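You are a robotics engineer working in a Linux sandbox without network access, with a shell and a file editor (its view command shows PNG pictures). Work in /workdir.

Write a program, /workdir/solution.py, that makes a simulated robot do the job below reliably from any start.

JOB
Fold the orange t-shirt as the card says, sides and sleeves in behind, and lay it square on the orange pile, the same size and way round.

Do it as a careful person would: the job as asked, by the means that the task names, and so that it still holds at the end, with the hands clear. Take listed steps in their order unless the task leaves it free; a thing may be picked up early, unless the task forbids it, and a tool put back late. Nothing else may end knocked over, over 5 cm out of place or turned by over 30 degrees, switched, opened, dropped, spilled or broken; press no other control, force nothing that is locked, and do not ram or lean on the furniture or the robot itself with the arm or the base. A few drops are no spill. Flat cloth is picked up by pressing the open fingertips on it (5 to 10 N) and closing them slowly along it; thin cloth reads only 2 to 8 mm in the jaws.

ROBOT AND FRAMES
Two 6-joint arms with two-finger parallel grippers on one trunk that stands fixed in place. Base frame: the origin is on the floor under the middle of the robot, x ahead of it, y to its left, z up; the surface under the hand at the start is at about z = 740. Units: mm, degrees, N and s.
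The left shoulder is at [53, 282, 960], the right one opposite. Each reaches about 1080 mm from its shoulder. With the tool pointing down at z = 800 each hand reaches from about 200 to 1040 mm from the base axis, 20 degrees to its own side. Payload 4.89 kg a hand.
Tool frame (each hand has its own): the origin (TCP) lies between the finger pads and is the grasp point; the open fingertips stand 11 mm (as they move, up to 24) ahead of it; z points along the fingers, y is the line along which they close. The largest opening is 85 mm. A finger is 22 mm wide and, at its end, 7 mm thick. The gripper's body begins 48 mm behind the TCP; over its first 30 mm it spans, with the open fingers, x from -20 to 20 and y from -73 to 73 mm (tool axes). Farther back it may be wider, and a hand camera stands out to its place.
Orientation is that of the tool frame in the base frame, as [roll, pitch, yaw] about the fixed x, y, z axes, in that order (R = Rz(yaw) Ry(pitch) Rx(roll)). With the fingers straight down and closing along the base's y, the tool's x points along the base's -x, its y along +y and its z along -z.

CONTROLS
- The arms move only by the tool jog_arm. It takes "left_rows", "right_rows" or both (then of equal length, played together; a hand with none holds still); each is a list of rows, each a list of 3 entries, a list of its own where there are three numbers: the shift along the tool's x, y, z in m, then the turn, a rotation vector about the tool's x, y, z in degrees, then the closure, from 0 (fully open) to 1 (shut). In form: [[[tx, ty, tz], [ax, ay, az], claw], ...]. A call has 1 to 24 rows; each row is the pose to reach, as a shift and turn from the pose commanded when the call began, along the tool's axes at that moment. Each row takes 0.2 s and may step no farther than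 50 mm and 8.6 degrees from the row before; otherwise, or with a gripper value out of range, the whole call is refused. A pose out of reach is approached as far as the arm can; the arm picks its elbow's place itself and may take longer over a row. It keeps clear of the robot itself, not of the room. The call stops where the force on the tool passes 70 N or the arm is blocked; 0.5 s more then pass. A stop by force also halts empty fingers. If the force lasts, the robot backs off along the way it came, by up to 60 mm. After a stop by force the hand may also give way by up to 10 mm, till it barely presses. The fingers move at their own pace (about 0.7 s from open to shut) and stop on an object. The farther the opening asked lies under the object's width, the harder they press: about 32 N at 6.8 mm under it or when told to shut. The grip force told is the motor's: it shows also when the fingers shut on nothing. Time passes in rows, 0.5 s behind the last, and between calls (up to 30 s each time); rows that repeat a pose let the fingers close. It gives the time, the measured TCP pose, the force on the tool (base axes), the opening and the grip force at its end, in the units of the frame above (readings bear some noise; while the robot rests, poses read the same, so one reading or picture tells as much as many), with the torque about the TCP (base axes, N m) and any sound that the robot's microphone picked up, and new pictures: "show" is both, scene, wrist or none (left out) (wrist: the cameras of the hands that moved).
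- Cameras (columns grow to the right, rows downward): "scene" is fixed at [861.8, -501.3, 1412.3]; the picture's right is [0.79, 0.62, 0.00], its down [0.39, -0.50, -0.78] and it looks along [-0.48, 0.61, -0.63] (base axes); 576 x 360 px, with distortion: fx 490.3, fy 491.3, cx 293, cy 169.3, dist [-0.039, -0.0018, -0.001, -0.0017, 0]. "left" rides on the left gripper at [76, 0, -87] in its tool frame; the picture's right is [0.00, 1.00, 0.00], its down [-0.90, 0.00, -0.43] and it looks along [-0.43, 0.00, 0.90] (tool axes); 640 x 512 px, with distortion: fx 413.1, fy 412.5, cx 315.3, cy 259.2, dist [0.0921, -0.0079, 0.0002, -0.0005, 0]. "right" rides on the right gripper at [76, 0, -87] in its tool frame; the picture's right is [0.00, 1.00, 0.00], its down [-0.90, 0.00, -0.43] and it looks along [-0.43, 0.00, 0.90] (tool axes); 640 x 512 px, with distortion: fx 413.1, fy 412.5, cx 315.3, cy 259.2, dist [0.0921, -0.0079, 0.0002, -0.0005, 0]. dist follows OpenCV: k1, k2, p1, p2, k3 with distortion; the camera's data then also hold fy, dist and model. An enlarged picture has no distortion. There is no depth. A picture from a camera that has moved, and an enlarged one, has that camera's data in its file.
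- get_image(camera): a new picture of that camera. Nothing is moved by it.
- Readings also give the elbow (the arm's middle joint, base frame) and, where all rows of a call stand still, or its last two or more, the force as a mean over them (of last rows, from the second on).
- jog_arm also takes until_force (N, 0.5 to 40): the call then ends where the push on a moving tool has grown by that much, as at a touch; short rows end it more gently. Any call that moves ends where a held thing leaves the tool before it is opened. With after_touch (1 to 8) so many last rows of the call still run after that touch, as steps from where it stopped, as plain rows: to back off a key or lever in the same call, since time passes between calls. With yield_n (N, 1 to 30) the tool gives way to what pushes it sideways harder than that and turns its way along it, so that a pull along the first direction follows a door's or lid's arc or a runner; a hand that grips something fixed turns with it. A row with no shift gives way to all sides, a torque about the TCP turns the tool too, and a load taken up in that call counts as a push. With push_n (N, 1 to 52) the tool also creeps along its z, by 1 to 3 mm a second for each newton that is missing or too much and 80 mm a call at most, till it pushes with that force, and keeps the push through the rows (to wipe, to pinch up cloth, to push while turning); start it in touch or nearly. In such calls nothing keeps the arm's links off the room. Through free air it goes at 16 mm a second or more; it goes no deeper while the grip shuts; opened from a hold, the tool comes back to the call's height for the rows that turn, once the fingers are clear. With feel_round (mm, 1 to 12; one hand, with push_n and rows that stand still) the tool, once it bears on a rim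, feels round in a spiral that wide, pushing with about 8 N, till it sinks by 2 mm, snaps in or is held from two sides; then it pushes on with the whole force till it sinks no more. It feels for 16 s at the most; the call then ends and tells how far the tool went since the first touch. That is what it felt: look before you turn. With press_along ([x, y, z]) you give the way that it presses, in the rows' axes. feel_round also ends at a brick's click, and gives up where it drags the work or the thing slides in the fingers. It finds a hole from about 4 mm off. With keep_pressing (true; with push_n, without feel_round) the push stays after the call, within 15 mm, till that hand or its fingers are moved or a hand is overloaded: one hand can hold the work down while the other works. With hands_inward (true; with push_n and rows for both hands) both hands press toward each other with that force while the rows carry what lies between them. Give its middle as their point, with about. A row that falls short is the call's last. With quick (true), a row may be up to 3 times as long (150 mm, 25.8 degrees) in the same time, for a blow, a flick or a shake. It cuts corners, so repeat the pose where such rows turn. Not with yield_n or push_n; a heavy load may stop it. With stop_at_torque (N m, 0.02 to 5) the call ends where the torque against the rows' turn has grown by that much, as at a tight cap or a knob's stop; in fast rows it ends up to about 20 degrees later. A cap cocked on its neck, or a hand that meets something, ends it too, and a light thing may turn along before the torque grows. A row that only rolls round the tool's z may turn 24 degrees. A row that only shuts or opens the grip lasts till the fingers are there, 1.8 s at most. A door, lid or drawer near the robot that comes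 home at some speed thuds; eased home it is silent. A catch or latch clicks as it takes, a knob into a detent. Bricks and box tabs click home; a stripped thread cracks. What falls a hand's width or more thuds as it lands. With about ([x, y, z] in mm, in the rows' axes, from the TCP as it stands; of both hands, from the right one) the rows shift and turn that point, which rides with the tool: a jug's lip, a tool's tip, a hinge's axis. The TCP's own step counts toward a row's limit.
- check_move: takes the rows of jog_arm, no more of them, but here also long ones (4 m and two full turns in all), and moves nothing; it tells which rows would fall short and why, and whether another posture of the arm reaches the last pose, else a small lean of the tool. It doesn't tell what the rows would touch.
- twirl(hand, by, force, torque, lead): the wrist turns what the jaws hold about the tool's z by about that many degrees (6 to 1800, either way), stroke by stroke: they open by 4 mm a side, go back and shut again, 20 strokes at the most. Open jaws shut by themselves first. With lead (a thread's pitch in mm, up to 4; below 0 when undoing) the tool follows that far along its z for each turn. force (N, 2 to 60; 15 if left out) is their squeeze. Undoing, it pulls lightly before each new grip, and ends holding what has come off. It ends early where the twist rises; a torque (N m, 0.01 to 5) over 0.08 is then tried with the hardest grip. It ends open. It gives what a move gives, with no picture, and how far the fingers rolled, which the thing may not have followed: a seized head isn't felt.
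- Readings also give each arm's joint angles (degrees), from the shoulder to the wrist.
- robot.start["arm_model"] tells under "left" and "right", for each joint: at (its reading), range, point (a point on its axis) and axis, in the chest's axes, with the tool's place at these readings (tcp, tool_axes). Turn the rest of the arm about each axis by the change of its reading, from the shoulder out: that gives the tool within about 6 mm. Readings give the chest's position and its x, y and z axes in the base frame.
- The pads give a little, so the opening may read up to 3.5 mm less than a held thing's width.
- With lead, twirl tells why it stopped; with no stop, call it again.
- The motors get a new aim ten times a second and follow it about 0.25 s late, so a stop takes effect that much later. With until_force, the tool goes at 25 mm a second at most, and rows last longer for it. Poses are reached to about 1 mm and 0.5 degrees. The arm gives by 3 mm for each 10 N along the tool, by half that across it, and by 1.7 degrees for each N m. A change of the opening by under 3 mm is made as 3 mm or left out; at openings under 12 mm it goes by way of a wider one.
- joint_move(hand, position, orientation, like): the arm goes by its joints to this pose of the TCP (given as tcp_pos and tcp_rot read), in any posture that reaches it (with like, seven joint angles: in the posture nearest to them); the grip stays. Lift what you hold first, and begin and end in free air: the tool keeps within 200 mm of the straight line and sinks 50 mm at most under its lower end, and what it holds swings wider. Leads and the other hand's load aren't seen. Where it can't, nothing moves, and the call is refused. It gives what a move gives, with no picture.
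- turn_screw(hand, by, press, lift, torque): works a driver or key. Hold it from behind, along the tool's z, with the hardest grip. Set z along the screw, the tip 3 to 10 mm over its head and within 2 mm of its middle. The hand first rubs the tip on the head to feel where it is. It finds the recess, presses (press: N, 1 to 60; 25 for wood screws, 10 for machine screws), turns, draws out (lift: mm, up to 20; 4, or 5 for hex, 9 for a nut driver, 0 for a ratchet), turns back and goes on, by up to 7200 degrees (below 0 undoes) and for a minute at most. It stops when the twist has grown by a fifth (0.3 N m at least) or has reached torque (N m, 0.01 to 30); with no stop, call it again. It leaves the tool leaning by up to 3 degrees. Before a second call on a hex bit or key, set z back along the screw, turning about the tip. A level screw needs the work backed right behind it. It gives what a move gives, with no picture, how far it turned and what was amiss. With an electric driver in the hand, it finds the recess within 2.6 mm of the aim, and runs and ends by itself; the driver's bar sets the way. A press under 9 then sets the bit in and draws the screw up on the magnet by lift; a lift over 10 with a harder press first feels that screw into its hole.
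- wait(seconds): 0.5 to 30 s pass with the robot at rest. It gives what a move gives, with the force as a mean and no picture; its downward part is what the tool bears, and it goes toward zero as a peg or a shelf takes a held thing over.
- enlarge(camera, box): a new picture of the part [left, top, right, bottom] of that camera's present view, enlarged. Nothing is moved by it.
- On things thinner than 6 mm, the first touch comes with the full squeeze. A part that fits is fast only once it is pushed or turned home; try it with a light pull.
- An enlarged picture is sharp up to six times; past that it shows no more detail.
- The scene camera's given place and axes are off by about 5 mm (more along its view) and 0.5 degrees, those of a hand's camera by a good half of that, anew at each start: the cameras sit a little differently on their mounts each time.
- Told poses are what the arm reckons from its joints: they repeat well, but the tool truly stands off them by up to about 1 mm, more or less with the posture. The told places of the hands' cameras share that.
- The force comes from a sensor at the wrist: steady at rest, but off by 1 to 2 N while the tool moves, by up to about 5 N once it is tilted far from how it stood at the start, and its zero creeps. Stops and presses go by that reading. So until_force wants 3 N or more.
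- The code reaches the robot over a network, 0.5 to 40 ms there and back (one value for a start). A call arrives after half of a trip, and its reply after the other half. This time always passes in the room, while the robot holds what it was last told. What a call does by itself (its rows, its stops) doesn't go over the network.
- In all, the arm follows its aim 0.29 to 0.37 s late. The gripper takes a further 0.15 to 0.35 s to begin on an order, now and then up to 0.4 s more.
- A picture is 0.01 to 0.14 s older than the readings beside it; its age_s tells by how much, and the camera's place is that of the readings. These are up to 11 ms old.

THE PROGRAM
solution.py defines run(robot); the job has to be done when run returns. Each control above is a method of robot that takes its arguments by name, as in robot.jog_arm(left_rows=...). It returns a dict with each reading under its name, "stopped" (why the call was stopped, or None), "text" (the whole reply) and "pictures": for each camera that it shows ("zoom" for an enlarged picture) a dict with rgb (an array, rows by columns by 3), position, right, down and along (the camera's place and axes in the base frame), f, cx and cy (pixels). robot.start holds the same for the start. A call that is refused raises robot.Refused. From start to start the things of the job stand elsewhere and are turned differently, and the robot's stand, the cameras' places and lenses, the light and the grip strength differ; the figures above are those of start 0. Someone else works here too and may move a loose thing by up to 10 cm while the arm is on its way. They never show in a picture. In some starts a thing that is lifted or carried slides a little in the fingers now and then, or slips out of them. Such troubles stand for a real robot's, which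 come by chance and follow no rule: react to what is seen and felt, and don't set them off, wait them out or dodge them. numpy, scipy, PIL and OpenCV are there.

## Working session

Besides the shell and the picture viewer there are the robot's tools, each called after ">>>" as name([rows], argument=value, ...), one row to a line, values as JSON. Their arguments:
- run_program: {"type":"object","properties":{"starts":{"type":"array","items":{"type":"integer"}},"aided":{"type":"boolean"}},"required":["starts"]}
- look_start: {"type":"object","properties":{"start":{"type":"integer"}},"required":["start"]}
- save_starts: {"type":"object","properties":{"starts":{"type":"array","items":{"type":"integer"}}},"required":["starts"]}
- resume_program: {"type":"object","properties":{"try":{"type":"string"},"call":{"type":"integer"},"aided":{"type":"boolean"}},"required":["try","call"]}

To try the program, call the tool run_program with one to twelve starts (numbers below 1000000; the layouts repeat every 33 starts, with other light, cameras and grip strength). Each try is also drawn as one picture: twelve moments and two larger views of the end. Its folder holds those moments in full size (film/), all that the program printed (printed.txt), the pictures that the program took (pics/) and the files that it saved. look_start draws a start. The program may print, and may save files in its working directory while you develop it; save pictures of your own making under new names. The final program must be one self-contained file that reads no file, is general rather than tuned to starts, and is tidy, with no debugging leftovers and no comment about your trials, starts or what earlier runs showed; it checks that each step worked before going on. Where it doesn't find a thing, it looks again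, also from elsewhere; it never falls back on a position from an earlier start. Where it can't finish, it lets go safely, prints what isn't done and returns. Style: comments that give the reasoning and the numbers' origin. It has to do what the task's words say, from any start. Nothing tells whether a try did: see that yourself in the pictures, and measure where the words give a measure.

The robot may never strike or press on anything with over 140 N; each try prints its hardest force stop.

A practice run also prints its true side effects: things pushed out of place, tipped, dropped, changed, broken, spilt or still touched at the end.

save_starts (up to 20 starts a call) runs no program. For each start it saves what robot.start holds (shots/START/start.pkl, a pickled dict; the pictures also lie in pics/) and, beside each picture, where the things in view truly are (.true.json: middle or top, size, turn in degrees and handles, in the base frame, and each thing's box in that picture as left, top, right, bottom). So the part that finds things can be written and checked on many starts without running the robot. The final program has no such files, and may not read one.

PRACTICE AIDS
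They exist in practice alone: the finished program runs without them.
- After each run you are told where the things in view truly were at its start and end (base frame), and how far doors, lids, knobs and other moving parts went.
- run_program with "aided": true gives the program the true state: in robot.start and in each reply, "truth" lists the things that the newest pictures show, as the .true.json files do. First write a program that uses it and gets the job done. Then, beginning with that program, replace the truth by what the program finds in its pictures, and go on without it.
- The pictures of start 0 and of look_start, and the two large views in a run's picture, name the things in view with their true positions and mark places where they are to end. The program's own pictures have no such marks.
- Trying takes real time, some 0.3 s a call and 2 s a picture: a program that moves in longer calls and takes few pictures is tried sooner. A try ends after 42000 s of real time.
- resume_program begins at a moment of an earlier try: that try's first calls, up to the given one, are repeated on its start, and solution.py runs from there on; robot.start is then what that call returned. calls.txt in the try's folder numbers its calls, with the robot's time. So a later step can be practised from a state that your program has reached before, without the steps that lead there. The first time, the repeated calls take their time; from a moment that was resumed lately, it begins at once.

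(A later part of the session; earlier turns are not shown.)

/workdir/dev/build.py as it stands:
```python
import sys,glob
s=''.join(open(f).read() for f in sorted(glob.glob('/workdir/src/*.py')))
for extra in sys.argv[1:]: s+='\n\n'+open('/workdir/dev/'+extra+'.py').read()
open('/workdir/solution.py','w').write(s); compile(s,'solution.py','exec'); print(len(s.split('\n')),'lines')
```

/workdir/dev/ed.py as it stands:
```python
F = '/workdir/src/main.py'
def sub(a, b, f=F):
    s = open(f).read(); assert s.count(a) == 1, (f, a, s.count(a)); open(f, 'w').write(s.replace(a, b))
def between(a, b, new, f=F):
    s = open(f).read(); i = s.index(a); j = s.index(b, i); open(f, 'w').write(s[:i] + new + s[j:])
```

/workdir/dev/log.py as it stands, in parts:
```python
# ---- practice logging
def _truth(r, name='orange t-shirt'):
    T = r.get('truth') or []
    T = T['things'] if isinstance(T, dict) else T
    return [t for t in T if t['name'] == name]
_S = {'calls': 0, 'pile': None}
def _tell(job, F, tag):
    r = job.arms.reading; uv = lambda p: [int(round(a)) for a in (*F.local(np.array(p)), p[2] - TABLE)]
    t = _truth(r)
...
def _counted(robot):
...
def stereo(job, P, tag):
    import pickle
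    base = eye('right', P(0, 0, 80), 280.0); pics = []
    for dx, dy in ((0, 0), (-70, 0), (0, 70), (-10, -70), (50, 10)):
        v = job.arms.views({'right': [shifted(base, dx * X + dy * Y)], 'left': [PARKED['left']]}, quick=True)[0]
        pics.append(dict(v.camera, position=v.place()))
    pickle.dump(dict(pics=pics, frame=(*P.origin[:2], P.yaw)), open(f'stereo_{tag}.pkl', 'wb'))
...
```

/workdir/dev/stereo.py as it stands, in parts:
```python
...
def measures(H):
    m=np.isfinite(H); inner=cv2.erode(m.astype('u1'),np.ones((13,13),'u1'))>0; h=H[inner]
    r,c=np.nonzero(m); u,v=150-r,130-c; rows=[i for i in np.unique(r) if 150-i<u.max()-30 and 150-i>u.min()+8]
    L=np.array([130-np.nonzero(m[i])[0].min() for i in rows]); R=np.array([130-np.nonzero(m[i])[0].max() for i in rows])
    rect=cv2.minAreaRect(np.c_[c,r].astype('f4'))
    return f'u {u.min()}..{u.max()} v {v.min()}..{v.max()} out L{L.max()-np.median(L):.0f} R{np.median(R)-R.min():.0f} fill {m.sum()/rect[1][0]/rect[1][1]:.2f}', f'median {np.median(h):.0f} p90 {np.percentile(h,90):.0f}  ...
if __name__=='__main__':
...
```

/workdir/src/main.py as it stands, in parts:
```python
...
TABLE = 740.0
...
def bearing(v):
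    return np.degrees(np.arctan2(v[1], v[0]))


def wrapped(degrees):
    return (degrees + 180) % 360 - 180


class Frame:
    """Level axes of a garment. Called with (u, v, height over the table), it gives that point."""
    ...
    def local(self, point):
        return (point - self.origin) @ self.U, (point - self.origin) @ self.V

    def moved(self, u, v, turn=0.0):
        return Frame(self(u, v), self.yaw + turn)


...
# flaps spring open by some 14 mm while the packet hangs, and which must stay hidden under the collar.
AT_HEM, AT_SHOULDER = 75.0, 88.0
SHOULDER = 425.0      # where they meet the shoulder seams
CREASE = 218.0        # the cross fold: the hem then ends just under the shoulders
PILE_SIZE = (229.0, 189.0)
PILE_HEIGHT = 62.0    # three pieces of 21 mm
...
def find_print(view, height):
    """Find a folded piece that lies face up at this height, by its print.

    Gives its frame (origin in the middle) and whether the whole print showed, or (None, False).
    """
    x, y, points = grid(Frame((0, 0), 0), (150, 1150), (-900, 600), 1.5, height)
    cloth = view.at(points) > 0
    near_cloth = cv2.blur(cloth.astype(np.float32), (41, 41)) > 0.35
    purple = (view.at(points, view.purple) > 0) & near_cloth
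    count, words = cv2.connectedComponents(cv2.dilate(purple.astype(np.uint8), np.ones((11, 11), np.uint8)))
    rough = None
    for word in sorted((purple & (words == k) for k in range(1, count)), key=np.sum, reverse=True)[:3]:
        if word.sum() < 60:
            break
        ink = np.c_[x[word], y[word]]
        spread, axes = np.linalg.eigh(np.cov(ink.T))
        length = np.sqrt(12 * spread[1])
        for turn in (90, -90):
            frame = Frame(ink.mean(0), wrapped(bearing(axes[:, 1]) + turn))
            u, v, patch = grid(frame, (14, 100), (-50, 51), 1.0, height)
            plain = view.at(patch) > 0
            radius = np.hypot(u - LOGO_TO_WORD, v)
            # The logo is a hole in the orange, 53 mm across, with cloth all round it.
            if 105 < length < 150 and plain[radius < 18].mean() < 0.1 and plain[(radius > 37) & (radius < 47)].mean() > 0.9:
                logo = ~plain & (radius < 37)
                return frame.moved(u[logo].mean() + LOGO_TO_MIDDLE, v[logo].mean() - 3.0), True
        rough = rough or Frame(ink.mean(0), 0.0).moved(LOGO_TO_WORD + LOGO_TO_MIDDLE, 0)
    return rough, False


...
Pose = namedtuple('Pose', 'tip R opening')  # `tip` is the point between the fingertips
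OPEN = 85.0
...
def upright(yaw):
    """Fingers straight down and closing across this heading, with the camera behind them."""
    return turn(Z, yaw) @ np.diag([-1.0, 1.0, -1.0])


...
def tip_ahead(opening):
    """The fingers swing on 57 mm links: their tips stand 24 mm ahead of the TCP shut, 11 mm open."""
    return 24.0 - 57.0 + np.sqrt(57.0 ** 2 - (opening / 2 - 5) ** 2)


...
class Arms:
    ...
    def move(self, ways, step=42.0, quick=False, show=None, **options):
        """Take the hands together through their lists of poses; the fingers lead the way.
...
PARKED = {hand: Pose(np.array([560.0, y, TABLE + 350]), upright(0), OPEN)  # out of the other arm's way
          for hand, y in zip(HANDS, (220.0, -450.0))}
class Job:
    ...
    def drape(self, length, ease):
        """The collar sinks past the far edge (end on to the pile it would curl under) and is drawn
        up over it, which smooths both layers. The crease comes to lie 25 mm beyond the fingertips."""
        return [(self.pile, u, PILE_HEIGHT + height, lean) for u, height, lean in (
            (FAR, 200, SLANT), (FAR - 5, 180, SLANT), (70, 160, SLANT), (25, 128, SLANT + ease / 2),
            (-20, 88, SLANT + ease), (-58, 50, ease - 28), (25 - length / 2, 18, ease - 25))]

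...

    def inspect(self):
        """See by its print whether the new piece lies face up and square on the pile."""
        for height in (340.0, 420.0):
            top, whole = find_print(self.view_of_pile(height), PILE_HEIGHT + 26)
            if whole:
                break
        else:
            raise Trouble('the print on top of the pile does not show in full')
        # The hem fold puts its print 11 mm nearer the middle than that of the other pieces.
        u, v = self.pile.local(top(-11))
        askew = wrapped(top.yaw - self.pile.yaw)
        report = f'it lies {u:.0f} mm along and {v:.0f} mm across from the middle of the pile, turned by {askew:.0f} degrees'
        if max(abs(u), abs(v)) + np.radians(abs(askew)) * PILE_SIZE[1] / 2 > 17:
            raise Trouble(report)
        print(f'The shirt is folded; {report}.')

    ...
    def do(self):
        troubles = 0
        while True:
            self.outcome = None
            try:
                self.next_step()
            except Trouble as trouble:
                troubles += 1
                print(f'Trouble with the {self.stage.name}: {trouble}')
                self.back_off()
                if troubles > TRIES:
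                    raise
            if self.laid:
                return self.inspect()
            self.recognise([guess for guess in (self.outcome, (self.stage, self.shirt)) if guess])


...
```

```bash
cd /workdir && cat > dev/pat.py <<'EOF'
def run(robot):
    job = Job(_counted(robot)); arms = job.arms
    job.pile = P = _S['pile'] or None
    if P is None:
        T = _truth(robot.start, 'folded orange t-shirt'); p = max(T, key=lambda t: t['centre'][2])
        P = job.pile = Frame(p['centre'], wrapped(p['yaw'] + 90))
    stereo(job, P, 'a'); _tell(job, P, 'a')
    R = upright(P.yaw)
    def pat(u, v, opening=OPEN):
        arms.move({'right': [Pose(P(u, v, 115), R, opening)]})
        arms.move({'right': [Pose(P(u, v, 100), R, opening)] * 7}, push_n=5)
        print('pat', u, v, 'tip height', np.round(np.array(arms.reading['right_tcp_pos'])[2] - tip_ahead(opening) - TABLE, 1), arms.reading['right_wrist_force'])
        arms.move({'right': [Pose(P(u, v, 115), R, opening)]}, step=15.0)
    arms.move({'right': [Pose(P(50, 0, 160), R, OPEN)]}, quick=True)
    for u, v in ((0, 0), (25, 0), (55, 0)): pat(u, v)
    stereo(job, P, 'b'); _tell(job, P, 'b')
    arms.move({'right': [Pose(P(50, 0, 160), R, OPEN)]}, quick=True)
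    for u, v in ((10, -28), (50, -28), (50, 28), (10, 28)): pat(u, v)
    stereo(job, P, 'c'); _tell(job, P, 'c')
EOF
python3 dev/build.py log pat
```

```text
1033 lines
```

>>> resume_program(try="045_start147", call=42, aided=true)

```text
start 147: the program ran to its end; ended at 164 s after 38 calls; force stops 0; side effects: none; picture: runs/046_start147/film.png
truly, at the start (base frame, mm): orange t-shirt middle [585.0, 43.0, 742.0], its own corners (two of the hem, then the upper outer ends) [[381.0, -156.0, 742.0], [331.0, 173.0, 742.0], [661.0, 309.0, 743.0], [736.0, -190.0, 743.0]], the middle of its top edge [786.0, 73.0, 742.0], 100% lying open; folded orange t-shirt middle [557.0, -437.0, 792.0], turned -85.0 degrees; folded orange t-shirt middle [564.0, -427.0, 771.0], turned -84.0 degrees; folded orange t-shirt middle [560.0, -436.0, 750.0], turned -86.0 degrees
truly, at the end (base frame, mm): orange t-shirt middle [547.0, -437.0, 816.0], its own corners (two of the hem, then the upper outer ends) [[636.0, -405.0, 806.0], [634.0, -453.0, 805.0], [579.0, -380.0, 824.0], [590.0, -491.0, 823.0]], the middle of its top edge [660.0, -423.0, 804.0], 26% lying open; folded orange t-shirt middle [557.0, -437.0, 792.0], turned -85.0 degrees; folded orange t-shirt middle [564.0, -427.0, 771.0], turned -84.0 degrees; folded orange t-shirt middle [560.0, -436.0, 750.0], turned -86.0 degrees
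      a truth own [[81, 25, 67], [73, -19, 70], [26, 55, 86], [26, -56, 85]] neck [103, 5, 64] corners [[96, -86, 70], [96, 95, 64], [-105, 79, 78], [-105, -80, 83]] top 100.0
pat 0 0 tip height 87.1 [-0.2, 0.5, 0.9]
pat 25 0 tip height 90.0 [-0.3, 0.3, 0.8]
pat 55 0 tip height 87.0 [-0.2, 0.6, 0.4]
      b truth own [[81, 25, 66], [74, -22, 66], [27, 55, 84], [28, -57, 83]] neck [104, 5, 64] corners [[98, -86, 71], [96, 96, 64], [-105, 79, 77], [-105, -80, 83]] top 97.0
pat 10 -28 tip height 91.5 [0.5, 0.0, 0.7]
pat 50 -28 tip height 87.4 [0.4, 0.4, 0.5]
pat 50 28 tip height 87.7 [-0.7, 0.2, 0.1]
pat 10 28 tip height 91.6 [0.2, 0.4, 0.6]
      c truth own [[81, 25, 66], [75, -23, 65], [27, 55, 84], [28, -57, 83]] neck [104, 5, 64] corners [[98, -86, 71], [97, 96, 64], [-105, 79, 77], [-105, -80, 83]] top 96.0
```

```bash
cd /workdir && python3 dev/stereo.py 046
```

```text
046_start147 a u -109..107 v -90..92 out L6 R7 fill 0.90 median 89 p90 96 max 99
046_start147 b u -109..108 v -90..92 out L5 R7 fill 0.90 median 88 p90 93 max 96
046_start147 c u -109..109 v -90..92 out L5 R7 fill 0.90 median 87 p90 92 max 94
```

View /workdir/dev/v.png

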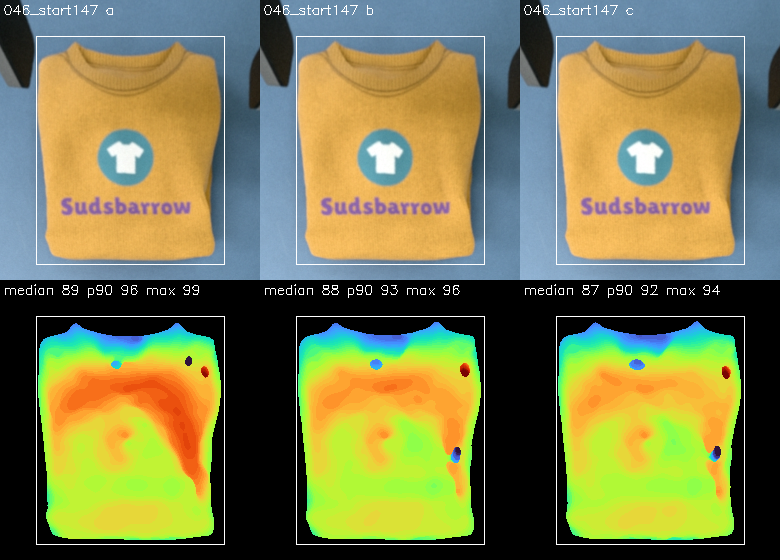

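```bash
cd /workdir && cat > dev/pat.py <<'EOF'
def run(robot):
    job = Job(_counted(robot)); arms = job.arms
    T = _truth(robot.start, 'folded orange t-shirt'); p = max(T, key=lambda t: t['centre'][2])
    P = job.pile = Frame(p['centre'], wrapped(p['yaw'] + 90))
    R = upright(P.yaw)
    def pat(u, v, low, opening=OPEN):
        arms.move({'right': [Pose(P(u, v, 108), R, opening)] * 2})
        arms.move({'right': [Pose(P(u, v, low), R, opening)] * 2}, step=8.0)
        print('pat', u, v, 'tip height', np.round(np.array(arms.reading['right_tcp_pos'])[2] - tip_ahead(opening) - TABLE, 1), arms.reading['right_wrist_force'])
        arms.move({'right': [Pose(P(u, v, 108), R, opening)]}, step=15.0)
    arms.move({'right': [Pose(P(50, 0, 160), R, OPEN)]}, quick=True)
    for u, v in ((50, -22), (50, 22)): pat(u, v, 76)
    stereo(job, P, 'b'); _tell(job, P, 'b')
    arms.move({'right': [Pose(P(50, 0, 160), R, OPEN)]}, quick=True)
    for u, v in ((10, -22), (10, 22), (-85, 15), (-85, -15)): pat(u, v, 76)
    stereo(job, P, 'c'); _tell(job, P, 'c')
    arms.move({'right': [Pose(P(50, 0, 160), R, OPEN)]}, quick=True)
    for u, v in ((40, -22), (40, 22)): pat(u, v, 68)
    stereo(job, P, 'd'); _tell(job, P, 'd')
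EOF
python3 dev/build.py log pat
```

```text
1033 lines
```

>>> resume_program(try="045_start147", call=42, aided=true)

```text
start 147: the program ran to its end; ended at 171 s after 42 calls; force stops 0; side effects: none; picture: runs/047_start147/film.png
truly, at the start (base frame, mm): orange t-shirt middle [585.0, 43.0, 742.0], its own corners (two of the hem, then the upper outer ends) [[381.0, -156.0, 742.0], [331.0, 173.0, 742.0], [661.0, 309.0, 743.0], [736.0, -190.0, 743.0]], the middle of its top edge [786.0, 73.0, 742.0], 100% lying open; folded orange t-shirt middle [557.0, -437.0, 792.0], turned -85.0 degrees; folded orange t-shirt middle [564.0, -427.0, 771.0], turned -84.0 degrees; folded orange t-shirt middle [560.0, -436.0, 750.0], turned -86.0 degrees
truly, at the end (base frame, mm): orange t-shirt middle [548.0, -437.0, 814.0], its own corners (two of the hem, then the upper outer ends) [[639.0, -407.0, 806.0], [642.0, -450.0, 806.0], [582.0, -378.0, 817.0], [595.0, -492.0, 814.0]], the middle of its top edge [663.0, -422.0, 804.0], 27% lying open; folded orange t-shirt middle [557.0, -437.0, 792.0], turned -85.0 degrees; folded orange t-shirt middle [564.0, -427.0, 771.0], turned -84.0 degrees; folded orange t-shirt middle [560.0, -436.0, 750.0], turned -86.0 degrees
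pat 50 -22 tip height 78.3 [-0.1, 0.7, 4.0]
pat 50 22 tip height 77.8 [0.1, 0.5, 5.1]
      b truth own [[82, 25, 66], [74, -22, 64], [27, 56, 81], [28, -57, 80]] neck [105, 6, 64] corners [[100, -86, 71], [99, 95, 65], [-105, 80, 78], [-105, -80, 83]] top 96.0
pat 10 -22 tip height 76.7 [-0.5, -0.6, 1.9]
pat 10 22 tip height 76.3 [0.1, 0.7, 1.7]
pat -85 15 tip height 76.8 [0.4, 0.1, 2.0]
pat -85 -15 tip height 76.4 [0.8, -0.1, 1.1]
      c truth own [[82, 25, 66], [75, -22, 64], [28, 56, 80], [30, -58, 78]] neck [104, 6, 64] corners [[100, -85, 71], [99, 95, 65], [-107, 81, 75], [-108, -80, 79]] top 92.0
pat 40 -22 tip height 72.0 [-2.2, 1.5, 11.8]
pat 40 22 tip height 71.7 [0.0, -0.2, 10.7]
      d truth own [[84, 23, 66], [84, -20, 66], [30, 57, 77], [33, -58, 74]] neck [107, 6, 64] corners [[102, -85, 71], [100, 96, 66], [-106, 81, 75], [-107, -80, 79]] top 91.0
```

>>> resume_program(try="045_start141", call=42, aided=true)

```text
start 141: the program ran to its end; ended at 173 s after 42 calls; force stops 0; side effects: none; picture: runs/048_start141/film.png
truly, at the start (base frame, mm): orange t-shirt middle [722.0, -81.0, 742.0], its own corners (two of the hem, then the upper outer ends) [[486.0, -241.0, 742.0], [496.0, 92.0, 742.0], [844.0, 167.0, 743.0], [829.0, -337.0, 743.0]], the middle of its top edge [925.0, -87.0, 742.0], 100% lying open; folded orange t-shirt middle [595.0, -422.0, 792.0], turned -81.0 degrees; folded orange t-shirt middle [601.0, -411.0, 771.0], turned -80.0 degrees; folded orange t-shirt middle [597.0, -418.0, 750.0], turned -82.0 degrees
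truly, at the end (base frame, mm): orange t-shirt middle [588.0, -422.0, 814.0], its own corners (two of the hem, then the upper outer ends) [[668.0, -384.0, 813.0], [673.0, -426.0, 812.0], [625.0, -364.0, 822.0], [633.0, -470.0, 812.0]], the middle of its top edge [701.0, -399.0, 804.0], 27% lying open; folded orange t-shirt middle [595.0, -422.0, 792.0], turned -81.0 degrees; folded orange t-shirt middle [601.0, -411.0, 771.0], turned -80.0 degrees; folded orange t-shirt middle [597.0, -418.0, 750.0], turned -82.0 degrees
pat 50 -22 tip height 76.9 [-1.1, 0.0, 3.2]
pat 50 22 tip height 76.2 [-1.3, -0.5, 2.7]
      b truth own [[77, 26, 73], [75, -16, 73], [38, 52, 84], [29, -53, 73]] neck [108, 7, 64] corners [[106, -85, 70], [95, 97, 67], [-105, 78, 77], [-103, -83, 80]] top 93.0
pat 10 -22 tip height 76.6 [-0.5, -0.5, 2.3]
pat 10 22 tip height 77.0 [-1.1, -1.0, 1.9]
pat -85 15 tip height 76.5 [-0.2, 0.3, 1.2]
pat -85 -15 tip height 76.4 [-0.2, -1.3, 2.4]
      c truth own [[78, 27, 73], [76, -16, 73], [38, 52, 84], [30, -53, 72]] neck [107, 6, 64] corners [[105, -85, 70], [96, 97, 67], [-106, 80, 72], [-104, -83, 75]] top 92.0
pat 40 -22 tip height 72.1 [-0.7, 1.1, 11.2]
pat 40 22 tip height 72.3 [-2.4, -2.0, 10.2]
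      d truth own [[78, 26, 73], [76, -16, 72], [39, 53, 82], [30, -53, 72]] neck [108, 6, 64] corners [[106, -86, 70], [97, 96, 68], [-106, 81, 72], [-104, -83, 76]] top 91.0
```

```bash
cd /workdir && python3 dev/stereo.py 047 048
```

```text
047_start147 b u -109..110 v -89..92 out L5 R6 fill 0.90 median 87 p90 91 max 95
047_start147 c u -111..110 v -90..92 out L5 R7 fill 0.90 median 85 p90 89 max 92
047_start147 d u -110..113 v -89..92 out L4 R6 fill 0.90 median 84 p90 87 max 89
048_start141 b u -110..113 v -87..98 out L6 R3 fill 0.90 median 87 p90 91 max 93
048_start141 c u -111..112 v -87..97 out L5 R3 fill 0.91 median 86 p90 90 max 93
048_start141 d u -111..113 v -87..97 out L4 R3 fill 0.91 median 85 p90 89 max 91
```

View /workdir/dev/v.png

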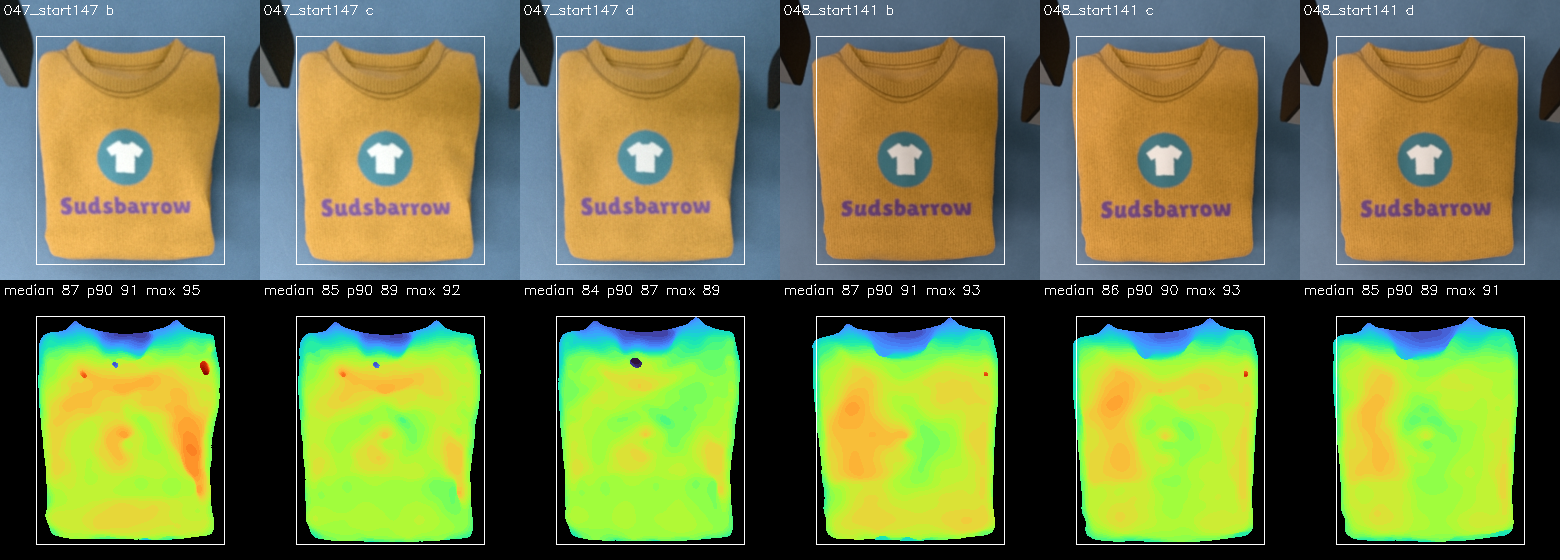

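```bash
cd /workdir && cp src/main.py dev/main_045.bak && PYTHONPATH=dev python3 - <<'EOF'
from ed import *
sub("AT_HEM, AT_SHOULDER = 75.0, 88.0","AT_HEM, AT_SHOULDER = 77.0, 89.0")
sub("CREASE = 218.0        # the cross fold: the hem then ends just under the shoulders",
    "CREASE = 213.0        # the cross fold: with its loop, the packet is then as long as the pile")
sub("""            frame = Frame(ink.mean(0), wrapped(bearing(axes[:, 1]) + turn))
""","""            # The tall letters at its start tilt the word's axis by 0.7 degrees.
            frame = Frame(ink.mean(0), wrapped(bearing(axes[:, 1]) + turn - 0.7))
""")
sub("""        return [(self.pile, u, PILE_HEIGHT + height, lean) for u, height, lean in (""",
"""        aim = self.pile.moved(0, 0, -1.0)  # the hands' unequal tilt turns the packet by a degree
        return [(aim, u, PILE_HEIGHT + height, lean) for u, height, lean in (""")
sub("""    def inspect(self):
""","""    def pat_flat(self):
        \"\"\"Press the hollows out with the open fingertips, from the fold toward the collar.

        Aimed 8 mm over the old top, they bear on the six layers with about 8 N.
        \"\"\"
        def at(u, v, height):
            return Pose(self.pile(u, v, PILE_HEIGHT + height), upright(self.pile.yaw), OPEN)

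        self.arms.move({'right': [at(-90, 0, 110)], 'left': [PARKED['left']]}, quick=True)
        for u, v in product((-90, -35, 10, 50), (-22, 22)):
            self.arms.move({'right': [at(u, v, 50)] * 2 + [at(u, v, 8)] * 3 + [at(u, v, 50)]}, step=15.0)

    def inspect(self):
""")
sub("""            if self.laid:
                return self.inspect()
""","""            if self.laid:
                self.pat_flat()
                return self.inspect()
""")
sub("PILE_HEIGHT + 26)","PILE_HEIGHT + 23)")
sub("""        # The hem fold puts its print 11 mm nearer the middle than that of the other pieces.
        u, v = self.pile.local(top(-11))""","""        # The hem fold puts its print 14 mm nearer the middle than that of the other pieces.
        u, v = self.pile.local(top(-14))""")
# shorter logs, so that the replies stay small
s=open('dev/log.py').read()
s=s.replace("# ---- practice logging\n","""# ---- practice logging
_print = print
def print(*a):
    t = ' '.join(str(x) for x in a)
    open('log.txt', 'a').write(t + '\\n')
    if not t.startswith((' ', 'SEEN')) or 'END' in t or 'shoved' in t: _print(t)
""")
open('dev/log.py','w').write(s)
s=open('dev/stereo.py').read()
s=s.replace("""    return f'u {u.min()}""","""    # own axes: from the line through the middles of the rows
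    rows=np.array(rows); k=np.polyfit(150-rows,(L+R)/2,1); mid=np.polyval(k,150-rows); l,rr=L-mid,mid-R; W=L-R+1
    own=f'| len {u.max()-u.min()+1} wid {l.max()+rr.max()+1:.0f} med {np.median(W):.0f} low {np.median(W[-25:]):.0f} out {l.max()-np.median(l):.0f}/{rr.max()-np.median(rr):.0f} yaw {np.degrees(k[0]):.1f} v0 {k[1]:.0f} '
    return own+f'| u {u.min()}""")
open('dev/stereo.py','w').write(s)
EOF
python3 dev/stereo.py 045 | sed 's/out L.*fill/fill/' && python3 dev/build.py log
```

```text
045_start133 z | len 224 wid 183 med 172 low 169 out 6/5 yaw -0.2 v0 2 | u -114..109 v -89..93 fill 0.91 median 87 p90 89 max 91
045_start135 z | len 225 wid 185 med 171 low 168 out 5/8 yaw 2.6 v0 1 | u -113..111 v -89..94 fill 0.90 median 88 p90 93 max 97
045_start136 z | len 221 wid 188 med 175 low 169 out 6/7 yaw 2.2 v0 5 | u -110..110 v -86..101 fill 0.90 median 89 p90 93 max 96
045_start138 z | len 221 wid 190 med 175 low 165 out 7/9 yaw -0.4 v0 -2 | u -108..112 v -97..92 fill 0.89 median 84 p90 89 max 92
045_start139 z | len 222 wid 183 med 170 low 167 out 7/6 yaw 1.2 v0 3 | u -114..107 v -86..96 fill 0.90 median 87 p90 90 max 92
045_start141 z | len 218 wid 185 med 175 low 168 out 5/5 yaw 1.3 v0 -1 | u -108..109 v -91..93 fill 0.90 median 88 p90 96 max 99
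045_start142 z | len 223 wid 186 med 171 low 164 out 6/9 yaw 2.6 v0 3 | u -112..110 v -87..98 fill 0.89 median 88 p90 93 max 95
045_start143 z | len 225 wid 195 med 177 low 167 out 5/13 yaw 0.3 v0 0 | u -114..110 v -100..94 fill 0.87 median 89 p90 94 max 96
045_start144 z | len 222 wid 187 med 169 low 162 out 8/10 yaw 1.1 v0 2 | u -115..106 v -90..96 fill 0.89 median 87 p90 94 max 97
045_start146 z | len 220 wid 183 med 171 low 167 out 6/6 yaw 0.7 v0 1 | u -112..107 v -89..93 fill 0.91 median 86 p90 93 max 96
045_start147 z | len 219 wid 185 med 170 low 167 out 6/8 yaw 0.3 v0 2 | u -112..106 v -90..94 fill 0.89 median 91 p90 99 max 101
045_start148 z | len 221 wid 187 med 173 low 165 out 7/7 yaw 2.1 v0 0 | u -106..114 v -90..96 fill 0.90 median 90 p90 94 max 96
1032 lines
```

>>> run_program(starts=[150,151,152,153,154,155,156,157,159,160,161,162], aided=true)

```text
start 150: the program ran to its end; ended at 150 s after 57 calls; force stops 0; side effects: none; picture: runs/049_start150/film.png
truly, at the start (base frame, mm): orange t-shirt middle [730.0, 92.0, 742.0], its own corners (two of the hem, then the upper outer ends) [[505.0, -84.0, 742.0], [492.0, 249.0, 742.0], [835.0, 349.0, 743.0], [855.0, -155.0, 743.0]], the middle of its top edge [933.0, 100.0, 742.0], 100% lying open; folded orange t-shirt middle [599.0, -353.0, 792.0], turned -95.0 degrees; folded orange t-shirt middle [605.0, -352.0, 771.0], turned -94.0 degrees; folded orange t-shirt middle [599.0, -360.0, 750.0], turned -97.0 degrees
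truly, at the end (base frame, mm): orange t-shirt middle [593.0, -352.0, 813.0], its own corners (two of the hem, then the upper outer ends) [[683.0, -327.0, 807.0], [669.0, -406.0, 808.0], [650.0, -302.0, 817.0], [643.0, -412.0, 815.0]], the middle of its top edge [713.0, -374.0, 804.0], 29% lying open; folded orange t-shirt middle [599.0, -353.0, 792.0], turned -95.0 degrees; folded orange t-shirt middle [605.0, -352.0, 771.0], turned -94.0 degrees; folded orange t-shirt middle [599.0, -360.0, 750.0], turned -97.0 degrees
The shirt is folded; it lies 3 mm along and -7 mm across from the middle of the pile, turned by -5 degrees.
      END truth own [[81, 33, 67], [74, -47, 68], [46, 55, 77], [49, -55, 75]] neck [115, -11, 64] corners [[110, 90, 71], [-103, 81, 76], [-111, -79, 81], [101, -102, 66]] top 91.0

start 151: the program ran to its end; ended at 166 s after 63 calls; force stops 0; side effects: none; picture: runs/049_start151/film.png
truly, at the start (base frame, mm): orange t-shirt middle [650.0, -61.0, 742.0], its own corners (two of the hem, then the upper outer ends) [[461.0, -274.0, 742.0], [387.0, 51.0, 742.0], [707.0, 211.0, 743.0], [817.0, -282.0, 743.0]], the middle of its top edge [848.0, -16.0, 742.0], 100% lying open; folded orange t-shirt middle [547.0, -443.0, 792.0], turned -113.0 degrees; folded orange t-shirt middle [552.0, -440.0, 771.0], turned -111.0 degrees; folded orange t-shirt middle [545.0, -441.0, 750.0], turned -114.0 degrees
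truly, at the end (base frame, mm): orange t-shirt middle [538.0, -439.0, 813.0], its own corners (two of the hem, then the upper outer ends) [[629.0, -454.0, 809.0], [608.0, -506.0, 808.0], [606.0, -403.0, 822.0], [559.0, -511.0, 812.0]], the middle of its top edge [647.0, -485.0, 804.0], 28% lying open; folded orange t-shirt middle [547.0, -443.0, 792.0], turned -113.0 degrees; folded orange t-shirt middle [552.0, -440.0, 771.0], turned -111.0 degrees; folded orange t-shirt middle [545.0, -441.0, 750.0], turned -114.0 degrees
The shirt is folded; it lies -3 mm along and 1 mm across from the middle of the pile, turned by -2 degrees.
      END truth own [[80, 22, 69], [81, -34, 68], [39, 60, 82], [38, -58, 72]] neck [108, 0, 64] corners [[102, 91, 68], [-109, 83, 78], [-111, -78, 69], [101, -90, 70]] top 90.0

start 152: the program ran to its end; ended at 151 s after 58 calls; force stops 0; side effects: none; picture: runs/049_start152/film.png
truly, at the start (base frame, mm): orange t-shirt middle [649.0, -61.0, 742.0], its own corners (two of the hem, then the upper outer ends) [[423.0, -235.0, 742.0], [413.0, 98.0, 742.0], [756.0, 195.0, 744.0], [772.0, -310.0, 743.0]], the middle of its top edge [852.0, -55.0, 742.0], 100% lying open; folded orange t-shirt middle [606.0, -448.0, 792.0], turned -74.0 degrees; folded orange t-shirt middle [610.0, -440.0, 771.0], turned -72.0 degrees; folded orange t-shirt middle [607.0, -446.0, 750.0], turned -75.0 degrees
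truly, at the end (base frame, mm): orange t-shirt middle [602.0, -445.0, 813.0], its own corners (two of the hem, then the upper outer ends) [[669.0, -373.0, 808.0], [687.0, -466.0, 809.0], [639.0, -381.0, 817.0], [682.0, -453.0, 812.0]], the middle of its top edge [717.0, -421.0, 804.0], 29% lying open; folded orange t-shirt middle [606.0, -448.0, 792.0], turned -74.0 degrees; folded orange t-shirt middle [610.0, -440.0, 771.0], turned -72.0 degrees; folded orange t-shirt middle [607.0, -446.0, 750.0], turned -75.0 degrees
The shirt is folded; it lies 4 mm along and -5 mm across from the middle of the pile, turned by -5 degrees.
      END truth own [[81, 55, 68], [73, -40, 69], [50, 55, 77], [72, -26, 72]] neck [114, -5, 64] corners [[104, -97, 66], [109, 95, 76], [-101, 83, 71], [-111, -78, 83]] top 92.0

start 153: the program ran to its end; ended at 147 s after 57 calls; force stops 0; side effects: none; picture: runs/049_start153/film.png
truly, at the start (base frame, mm): orange t-shirt middle [561.0, 130.0, 742.0], its own corners (two of the hem, then the upper outer ends) [[367.0, -79.0, 742.0], [301.0, 247.0, 742.0], [623.0, 400.0, 743.0], [724.0, -94.0, 743.0]], the middle of its top edge [760.0, 171.0, 742.0], 100% lying open; folded orange t-shirt middle [523.0, -271.0, 792.0], turned -73.0 degrees; folded orange t-shirt middle [527.0, -264.0, 771.0], turned -72.0 degrees; folded orange t-shirt middle [524.0, -270.0, 750.0], turned -74.0 degrees
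truly, at the end (base frame, mm): orange t-shirt middle [518.0, -274.0, 813.0], its own corners (two of the hem, then the upper outer ends) [[592.0, -217.0, 809.0], [608.0, -282.0, 809.0], [547.0, -204.0, 818.0], [575.0, -309.0, 812.0]], the middle of its top edge [634.0, -248.0, 803.0], 28% lying open; folded orange t-shirt middle [523.0, -271.0, 792.0], turned -73.0 degrees; folded orange t-shirt middle [527.0, -264.0, 771.0], turned -72.0 degrees; folded orange t-shirt middle [524.0, -270.0, 750.0], turned -74.0 degrees
The shirt is folded; it lies 4 mm along and -8 mm across from the middle of the pile, turned by -5 degrees.
      END truth own [[82, 31, 69], [78, -35, 69], [43, 57, 78], [39, -52, 72]] neck [113, -10, 63] corners [[101, -101, 66], [107, 91, 69], [-98, 85, 82], [-114, -77, 83]] top 91.0

start 154: the program ran to its end; ended at 167 s after 66 calls; force stops 0; side effects: none; picture: runs/049_start154/film.png
truly, at the start (base frame, mm): orange t-shirt middle [647.0, -50.0, 742.0], its own corners (two of the hem, then the upper outer ends) [[413.0, -213.0, 742.0], [418.0, 120.0, 742.0], [766.0, 200.0, 743.0], [758.0, -304.0, 743.0]], the middle of its top edge [850.0, -53.0, 742.0], 100% lying open; folded orange t-shirt middle [653.0, -503.0, 792.0], turned -64.0 degrees; folded orange t-shirt middle [656.0, -501.0, 771.0], turned -63.0 degrees; folded orange t-shirt middle [654.0, -508.0, 750.0], turned -66.0 degrees
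truly, at the end (base frame, mm): orange t-shirt middle [635.0, -509.0, 814.0], its own corners (two of the hem, then the upper outer ends) [[708.0, -457.0, 811.0], [716.0, -503.0, 813.0], [660.0, -431.0, 818.0], [694.0, -552.0, 812.0]], the middle of its top edge [744.0, -454.0, 804.0], 28% lying open; folded orange t-shirt middle [649.0, -506.0, 792.0], turned -64.0 degrees; folded orange t-shirt middle [651.0, -504.0, 771.0], turned -63.0 degrees; folded orange t-shirt middle [649.0, -509.0, 750.0], turned -65.0 degrees
   shoved 25 t 93.6 call 36 l: w 85.2 g 0.0 F [0.5, 0.1, -0.2] r: w 84.9 g 0.1 F [1.1, 0.0, 0.0]
The shirt is folded; it lies -1 mm along and 1 mm across from the middle of the pile, turned by -2 degrees.
   shoved -25.0 t 158.2 call 60 l: w 85.2 g 0.1 F [-0.4, -0.8, 0.7] r: w 85.2 g 0.0 F [-0.5, -1.1, 0.5]
      END truth own [[75, 18, 71], [62, -27, 73], [43, 63, 78], [20, -61, 72]] neck [108, 5, 64] corners [[105, -87, 70], [103, 86, 65], [-109, 84, 86], [-113, -77, 82]] top 90.0

start 155: the program ran to its end; ended at 166 s after 64 calls; force stops 0; side effects: none; picture: runs/049_start155/film.png
truly, at the start (base frame, mm): orange t-shirt middle [657.0, 54.0, 742.0], its own corners (two of the hem, then the upper outer ends) [[385.0, -31.0, 742.0], [489.0, 285.0, 742.0], [845.0, 257.0, 743.0], [687.0, -222.0, 743.0]], the middle of its top edge [849.0, -10.0, 742.0], 100% lying open; folded orange t-shirt middle [530.0, -362.0, 792.0], turned -86.0 degrees; folded orange t-shirt middle [538.0, -353.0, 771.0], turned -85.0 degrees
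truly, at the end (base frame, mm): orange t-shirt middle [521.0, -362.0, 813.0], its own corners (two of the hem, then the upper outer ends) [[607.0, -335.0, 809.0], [602.0, -411.0, 811.0], [575.0, -311.0, 816.0], [570.0, -408.0, 817.0]], the middle of its top edge [640.0, -356.0, 804.0], 29% lying open; folded orange t-shirt middle [530.0, -362.0, 792.0], turned -86.0 degrees; folded orange t-shirt middle [538.0, -353.0, 771.0], turned -85.0 degrees; folded orange t-shirt middle [533.0, -361.0, 750.0], turned -88.0 degrees
Trouble with the open shirt: a pose was out of reach
While backing off: a pose was out of reach
The shirt is folded; it lies 0 mm along and -2 mm across from the middle of the pile, turned by -2 degrees.
      END truth own [[79, 22, 69], [68, -54, 71], [48, 48, 76], [37, -49, 77]] neck [110, -2, 64] corners [[98, -102, 68], [101, 98, 64], [-108, 88, 74], [-115, -76, 70]] top 89.0

start 156: the program ran to its end; ended at 154 s after 57 calls; force stops 0; side effects: none; picture: runs/049_start156/film.png
truly, at the start (base frame, mm): orange t-shirt middle [631.0, 127.0, 742.0], its own corners (two of the hem, then the upper outer ends) [[442.0, -86.0, 742.0], [369.0, 239.0, 742.0], [687.0, 398.0, 743.0], [798.0, -94.0, 743.0]], the middle of its top edge [829.0, 172.0, 742.0], 100% lying open; folded orange t-shirt middle [584.0, -357.0, 792.0], turned -98.0 degrees; folded orange t-shirt middle [589.0, -358.0, 771.0], turned -97.0 degrees; folded orange t-shirt middle [583.0, -365.0, 750.0], turned -99.0 degrees
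truly, at the end (base frame, mm): orange t-shirt middle [576.0, -355.0, 814.0], its own corners (two of the hem, then the upper outer ends) [[665.0, -326.0, 808.0], [650.0, -408.0, 810.0], [637.0, -303.0, 818.0], [620.0, -416.0, 813.0]], the middle of its top edge [694.0, -379.0, 804.0], 28% lying open; folded orange t-shirt middle [584.0, -357.0, 792.0], turned -98.0 degrees; folded orange t-shirt middle [589.0, -358.0, 771.0], turned -97.0 degrees; folded orange t-shirt middle [583.0, -365.0, 750.0], turned -99.0 degrees
The shirt is folded; it lies 2 mm along and -5 mm across from the middle of the pile, turned by -3 degrees.
      END truth own [[76, 42, 68], [72, -41, 70], [45, 61, 78], [44, -53, 73]] neck [112, -6, 64] corners [[102, 94, 67], [-105, 82, 85], [-111, -79, 70], [101, -97, 66]] top 92.0

start 157: the program ran to its end; ended at 155 s after 58 calls; force stops 0; side effects: none; picture: runs/049_start157/film.png
truly, at the start (base frame, mm): orange t-shirt middle [750.0, 114.0, 742.0], its own corners (two of the hem, then the upper outer ends) [[543.0, -82.0, 742.0], [499.0, 248.0, 742.0], [831.0, 379.0, 743.0], [897.0, -121.0, 743.0]], the middle of its top edge [951.0, 140.0, 742.0], 100% lying open; folded orange t-shirt middle [711.0, -395.0, 792.0], turned -71.0 degrees; folded orange t-shirt middle [715.0, -390.0, 771.0], turned -70.0 degrees
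truly, at the end (base frame, mm): orange t-shirt middle [708.0, -397.0, 814.0], its own corners (two of the hem, then the upper outer ends) [[776.0, -324.0, 807.0], [794.0, -409.0, 808.0], [740.0, -332.0, 823.0], [789.0, -410.0, 811.0]], the middle of its top edge [820.0, -374.0, 804.0], 29% lying open; folded orange t-shirt middle [711.0, -395.0, 792.0], turned -71.0 degrees; folded orange t-shirt middle [715.0, -390.0, 771.0], turned -70.0 degrees; folded orange t-shirt middle [712.0, -396.0, 750.0], turned -72.0 degrees
Not done: the shirt is not neatly on its pile (it lies 1 mm along and -10 mm across from the middle of the pile, turned by -8 degrees).
      END truth own [[85, 46, 67], [74, -40, 68], [48, 50, 83], [69, -40, 71]] neck [110, -16, 64] corners [[97, -106, 68], [106, 94, 77], [-96, 86, 79], [-114, -77, 83]] top 94.0

start 159: the program ran to its end; ended at 149 s after 57 calls; force stops 0; side effects: none; picture: runs/049_start159/film.png
truly, at the start (base frame, mm): orange t-shirt middle [684.0, -73.0, 742.0], its own corners (two of the hem, then the upper outer ends) [[453.0, -240.0, 742.0], [452.0, 93.0, 742.0], [798.0, 180.0, 743.0], [800.0, -325.0, 743.0]], the middle of its top edge [887.0, -72.0, 742.0], 100% lying open; folded orange t-shirt middle [600.0, -395.0, 792.0], turned -80.0 degrees; folded orange t-shirt middle [606.0, -384.0, 771.0], turned -79.0 degrees; folded orange t-shirt middle [602.0, -391.0, 750.0], turned -81.0 degrees
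truly, at the end (base frame, mm): orange t-shirt middle [591.0, -396.0, 813.0], its own corners (two of the hem, then the upper outer ends) [[675.0, -354.0, 807.0], [673.0, -429.0, 812.0], [635.0, -337.0, 817.0], [640.0, -443.0, 812.0]], the middle of its top edge [707.0, -375.0, 804.0], 28% lying open; folded orange t-shirt middle [600.0, -395.0, 792.0], turned -80.0 degrees; folded orange t-shirt middle [606.0, -384.0, 771.0], turned -79.0 degrees; folded orange t-shirt middle [602.0, -391.0, 750.0], turned -81.0 degrees
The shirt is folded; it lies -2 mm along and 1 mm across from the middle of the pile, turned by -3 degrees.
      END truth own [[81, 27, 67], [66, -46, 72], [45, 51, 77], [31, -54, 72]] neck [109, 1, 64] corners [[94, -98, 67], [105, 92, 70], [-105, 88, 78], [-111, -78, 80]] top 91.0

start 160: the program ran to its end; ended at 153 s after 57 calls; force stops 0; side effects: none; picture: runs/049_start160/film.png
truly, at the start (base frame, mm): orange t-shirt middle [658.0, 63.0, 742.0], its own corners (two of the hem, then the upper outer ends) [[444.0, -125.0, 742.0], [411.0, 206.0, 742.0], [747.0, 326.0, 743.0], [797.0, -176.0, 743.0]], the middle of its top edge [860.0, 84.0, 742.0], 100% lying open; folded orange t-shirt middle [676.0, -395.0, 792.0], turned -90.0 degrees; folded orange t-shirt middle [684.0, -390.0, 771.0], turned -89.0 degrees
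truly, at the end (base frame, mm): orange t-shirt middle [672.0, -393.0, 813.0], its own corners (two of the hem, then the upper outer ends) [[762.0, -359.0, 807.0], [755.0, -447.0, 811.0], [718.0, -336.0, 819.0], [728.0, -447.0, 816.0]], the middle of its top edge [789.0, -401.0, 804.0], 28% lying open; folded orange t-shirt middle [676.0, -395.0, 792.0], turned -90.0 degrees; folded orange t-shirt middle [684.0, -390.0, 771.0], turned -89.0 degrees; folded orange t-shirt middle [676.0, -398.0, 750.0], turned -92.0 degrees
The shirt is folded; it lies 2 mm along and -4 mm across from the middle of the pile, turned by -4 degrees.
      END truth own [[86, 36, 67], [79, -52, 71], [42, 59, 79], [52, -52, 76]] neck [113, -6, 64] corners [[101, -96, 66], [106, 95, 68], [-103, 83, 70], [-110, -78, 76]] top 89.0

start 161: the program ran to its end; ended at 154 s after 59 calls; force stops 0; side effects: none; picture: runs/049_start161/film.png
truly, at the start (base frame, mm): orange t-shirt middle [606.0, 179.0, 742.0], its own corners (two of the hem, then the upper outer ends) [[410.0, -28.0, 742.0], [347.0, 299.0, 742.0], [672.0, 448.0, 743.0], [766.0, -47.0, 743.0]], the middle of its top edge [805.0, 217.0, 742.0], 100% lying open; folded orange t-shirt middle [521.0, -348.0, 792.0], turned -66.0 degrees; folded orange t-shirt middle [523.0, -346.0, 771.0], turned -65.0 degrees; folded orange t-shirt middle [521.0, -352.0, 750.0], turned -67.0 degrees
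truly, at the end (base frame, mm): orange t-shirt middle [507.0, -350.0, 813.0], its own corners (two of the hem, then the upper outer ends) [[577.0, -279.0, 810.0], [607.0, -352.0, 807.0], [523.0, -276.0, 816.0], [578.0, -379.0, 812.0]], the middle of its top edge [616.0, -297.0, 804.0], 29% lying open; folded orange t-shirt middle [521.0, -348.0, 792.0], turned -66.0 degrees; folded orange t-shirt middle [523.0, -346.0, 771.0], turned -65.0 degrees; folded orange t-shirt middle [521.0, -352.0, 750.0], turned -67.0 degrees
The shirt is folded; it lies -6 mm along and 3 mm across from the middle of the pile, turned by 0 degrees.
      END truth own [[79, 40, 70], [77, -39, 67], [31, 65, 76], [39, -52, 72]] neck [108, 8, 64] corners [[102, -83, 71], [96, 100, 68], [-117, 83, 78], [-115, -80, 72]] top 86.0

start 162: the program ran to its end; ended at 150 s after 57 calls; force stops 0; side effects: none; picture: runs/049_start162/film.png
truly, at the start (base frame, mm): orange t-shirt middle [612.0, 58.0, 742.0], its own corners (two of the hem, then the upper outer ends) [[370.0, -92.0, 742.0], [392.0, 240.0, 742.0], [744.0, 302.0, 743.0], [709.0, -201.0, 743.0]], the middle of its top edge [814.0, 45.0, 742.0], 100% lying open; folded orange t-shirt middle [519.0, -397.0, 792.0], turned -111.0 degrees; folded orange t-shirt middle [524.0, -395.0, 771.0], turned -110.0 degrees; folded orange t-shirt middle [517.0, -397.0, 750.0], turned -112.0 degrees
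truly, at the end (base frame, mm): orange t-shirt middle [510.0, -394.0, 813.0], its own corners (two of the hem, then the upper outer ends) [[605.0, -394.0, 811.0], [582.0, -453.0, 809.0], [581.0, -370.0, 818.0], [535.0, -465.0, 813.0]], the middle of its top edge [619.0, -435.0, 804.0], 28% lying open; folded orange t-shirt middle [519.0, -397.0, 792.0], turned -111.0 degrees; folded orange t-shirt middle [524.0, -395.0, 771.0], turned -110.0 degrees; folded orange t-shirt middle [517.0, -397.0, 750.0], turned -112.0 degrees
The shirt is folded; it lies -4 mm along and -1 mm across from the middle of the pile, turned by -3 degrees.
      END truth own [[79, 34, 71], [79, -30, 69], [48, 47, 78], [39, -58, 73]] neck [107, 0, 64] corners [[100, 91, 71], [-109, 85, 81], [-111, -77, 67], [97, -101, 70]] top 91.0
```

```bash
cd /workdir && python3 dev/stereo.py 049 | sed 's/out L.*fill/fill/'; grep -h "room " runs/049*/log.txt | tr '\n' ' '
```

```text
049_start150 z | len 236 wid 188 med 177 low 166 out 5/6 yaw -2.3 v0 0 | u -118..117 v -96..90 fill 0.91 median 84 p90 87 max 90
049_start151 z | len 228 wid 189 med 175 low 167 out 5/9 yaw -1.7 v0 1 | u -116..111 v -97..91 fill 0.89 median 84 p90 87 max 90
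049_start152 z | len 231 wid 201 med 180 low 168 out 10/11 yaw 0.8 v0 2 | u -115..115 v -98..102 fill 0.86 median 83 p90 88 max 93
049_start153 z | len 230 wid 186 med 175 low 168 out 6/4 yaw -1.4 v0 -5 | u -117..112 v -98..87 fill 0.90 median 84 p90 86 max 90
049_start154 z | len 232 wid 181 med 172 low 167 out 5/4 yaw -1.1 v0 2 | u -121..110 v -88..91 fill 0.92 median 83 p90 86 max 88
049_start155 z | len 229 wid 194 med 181 low 169 out 8/5 yaw -2.6 v0 1 | u -118..110 v -97..95 fill 0.90 median 82 p90 85 max 88
049_start156 z | len 232 wid 186 med 177 low 167 out 4/5 yaw -0.8 v0 -1 | u -117..114 v -95..91 fill 0.91 median 85 p90 88 max 92
049_start157 z | len 230 wid 196 med 178 low 168 out 10/8 yaw -1.3 v0 -2 | u -117..112 v -101..94 fill 0.88 median 85 p90 89 max 93
049_start159 z | len 229 wid 187 med 178 low 167 out 5/4 yaw -2.2 v0 2 | u -117..111 v -93..92 fill 0.91 median 84 p90 88 max 91
049_start160 z | len 227 wid 190 med 174 low 166 out 5/10 yaw -1.3 v0 2 | u -111..115 v -95..94 fill 0.89 median 85 p90 88 max 90
049_start161 z | len 234 wid 193 med 175 low 168 out 7/12 yaw 1.6 v0 5 | u -123..110 v -92..100 fill 0.88 median 84 p90 86 max 89
049_start162 z | len 228 wid 192 med 179 low 169 out 8/5 yaw -2.1 v0 -1 | u -117..110 v -99..93 fill 0.89 median 84 p90 87 max 91
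   room 0.0    room 30.0    room 0.0    room 0.0    room 0.0    room 0.0    room 25.0    room 0.0    room 0.0    room 0.0    room 0.0    room 0.0    room 0.0    room 0.0 
```

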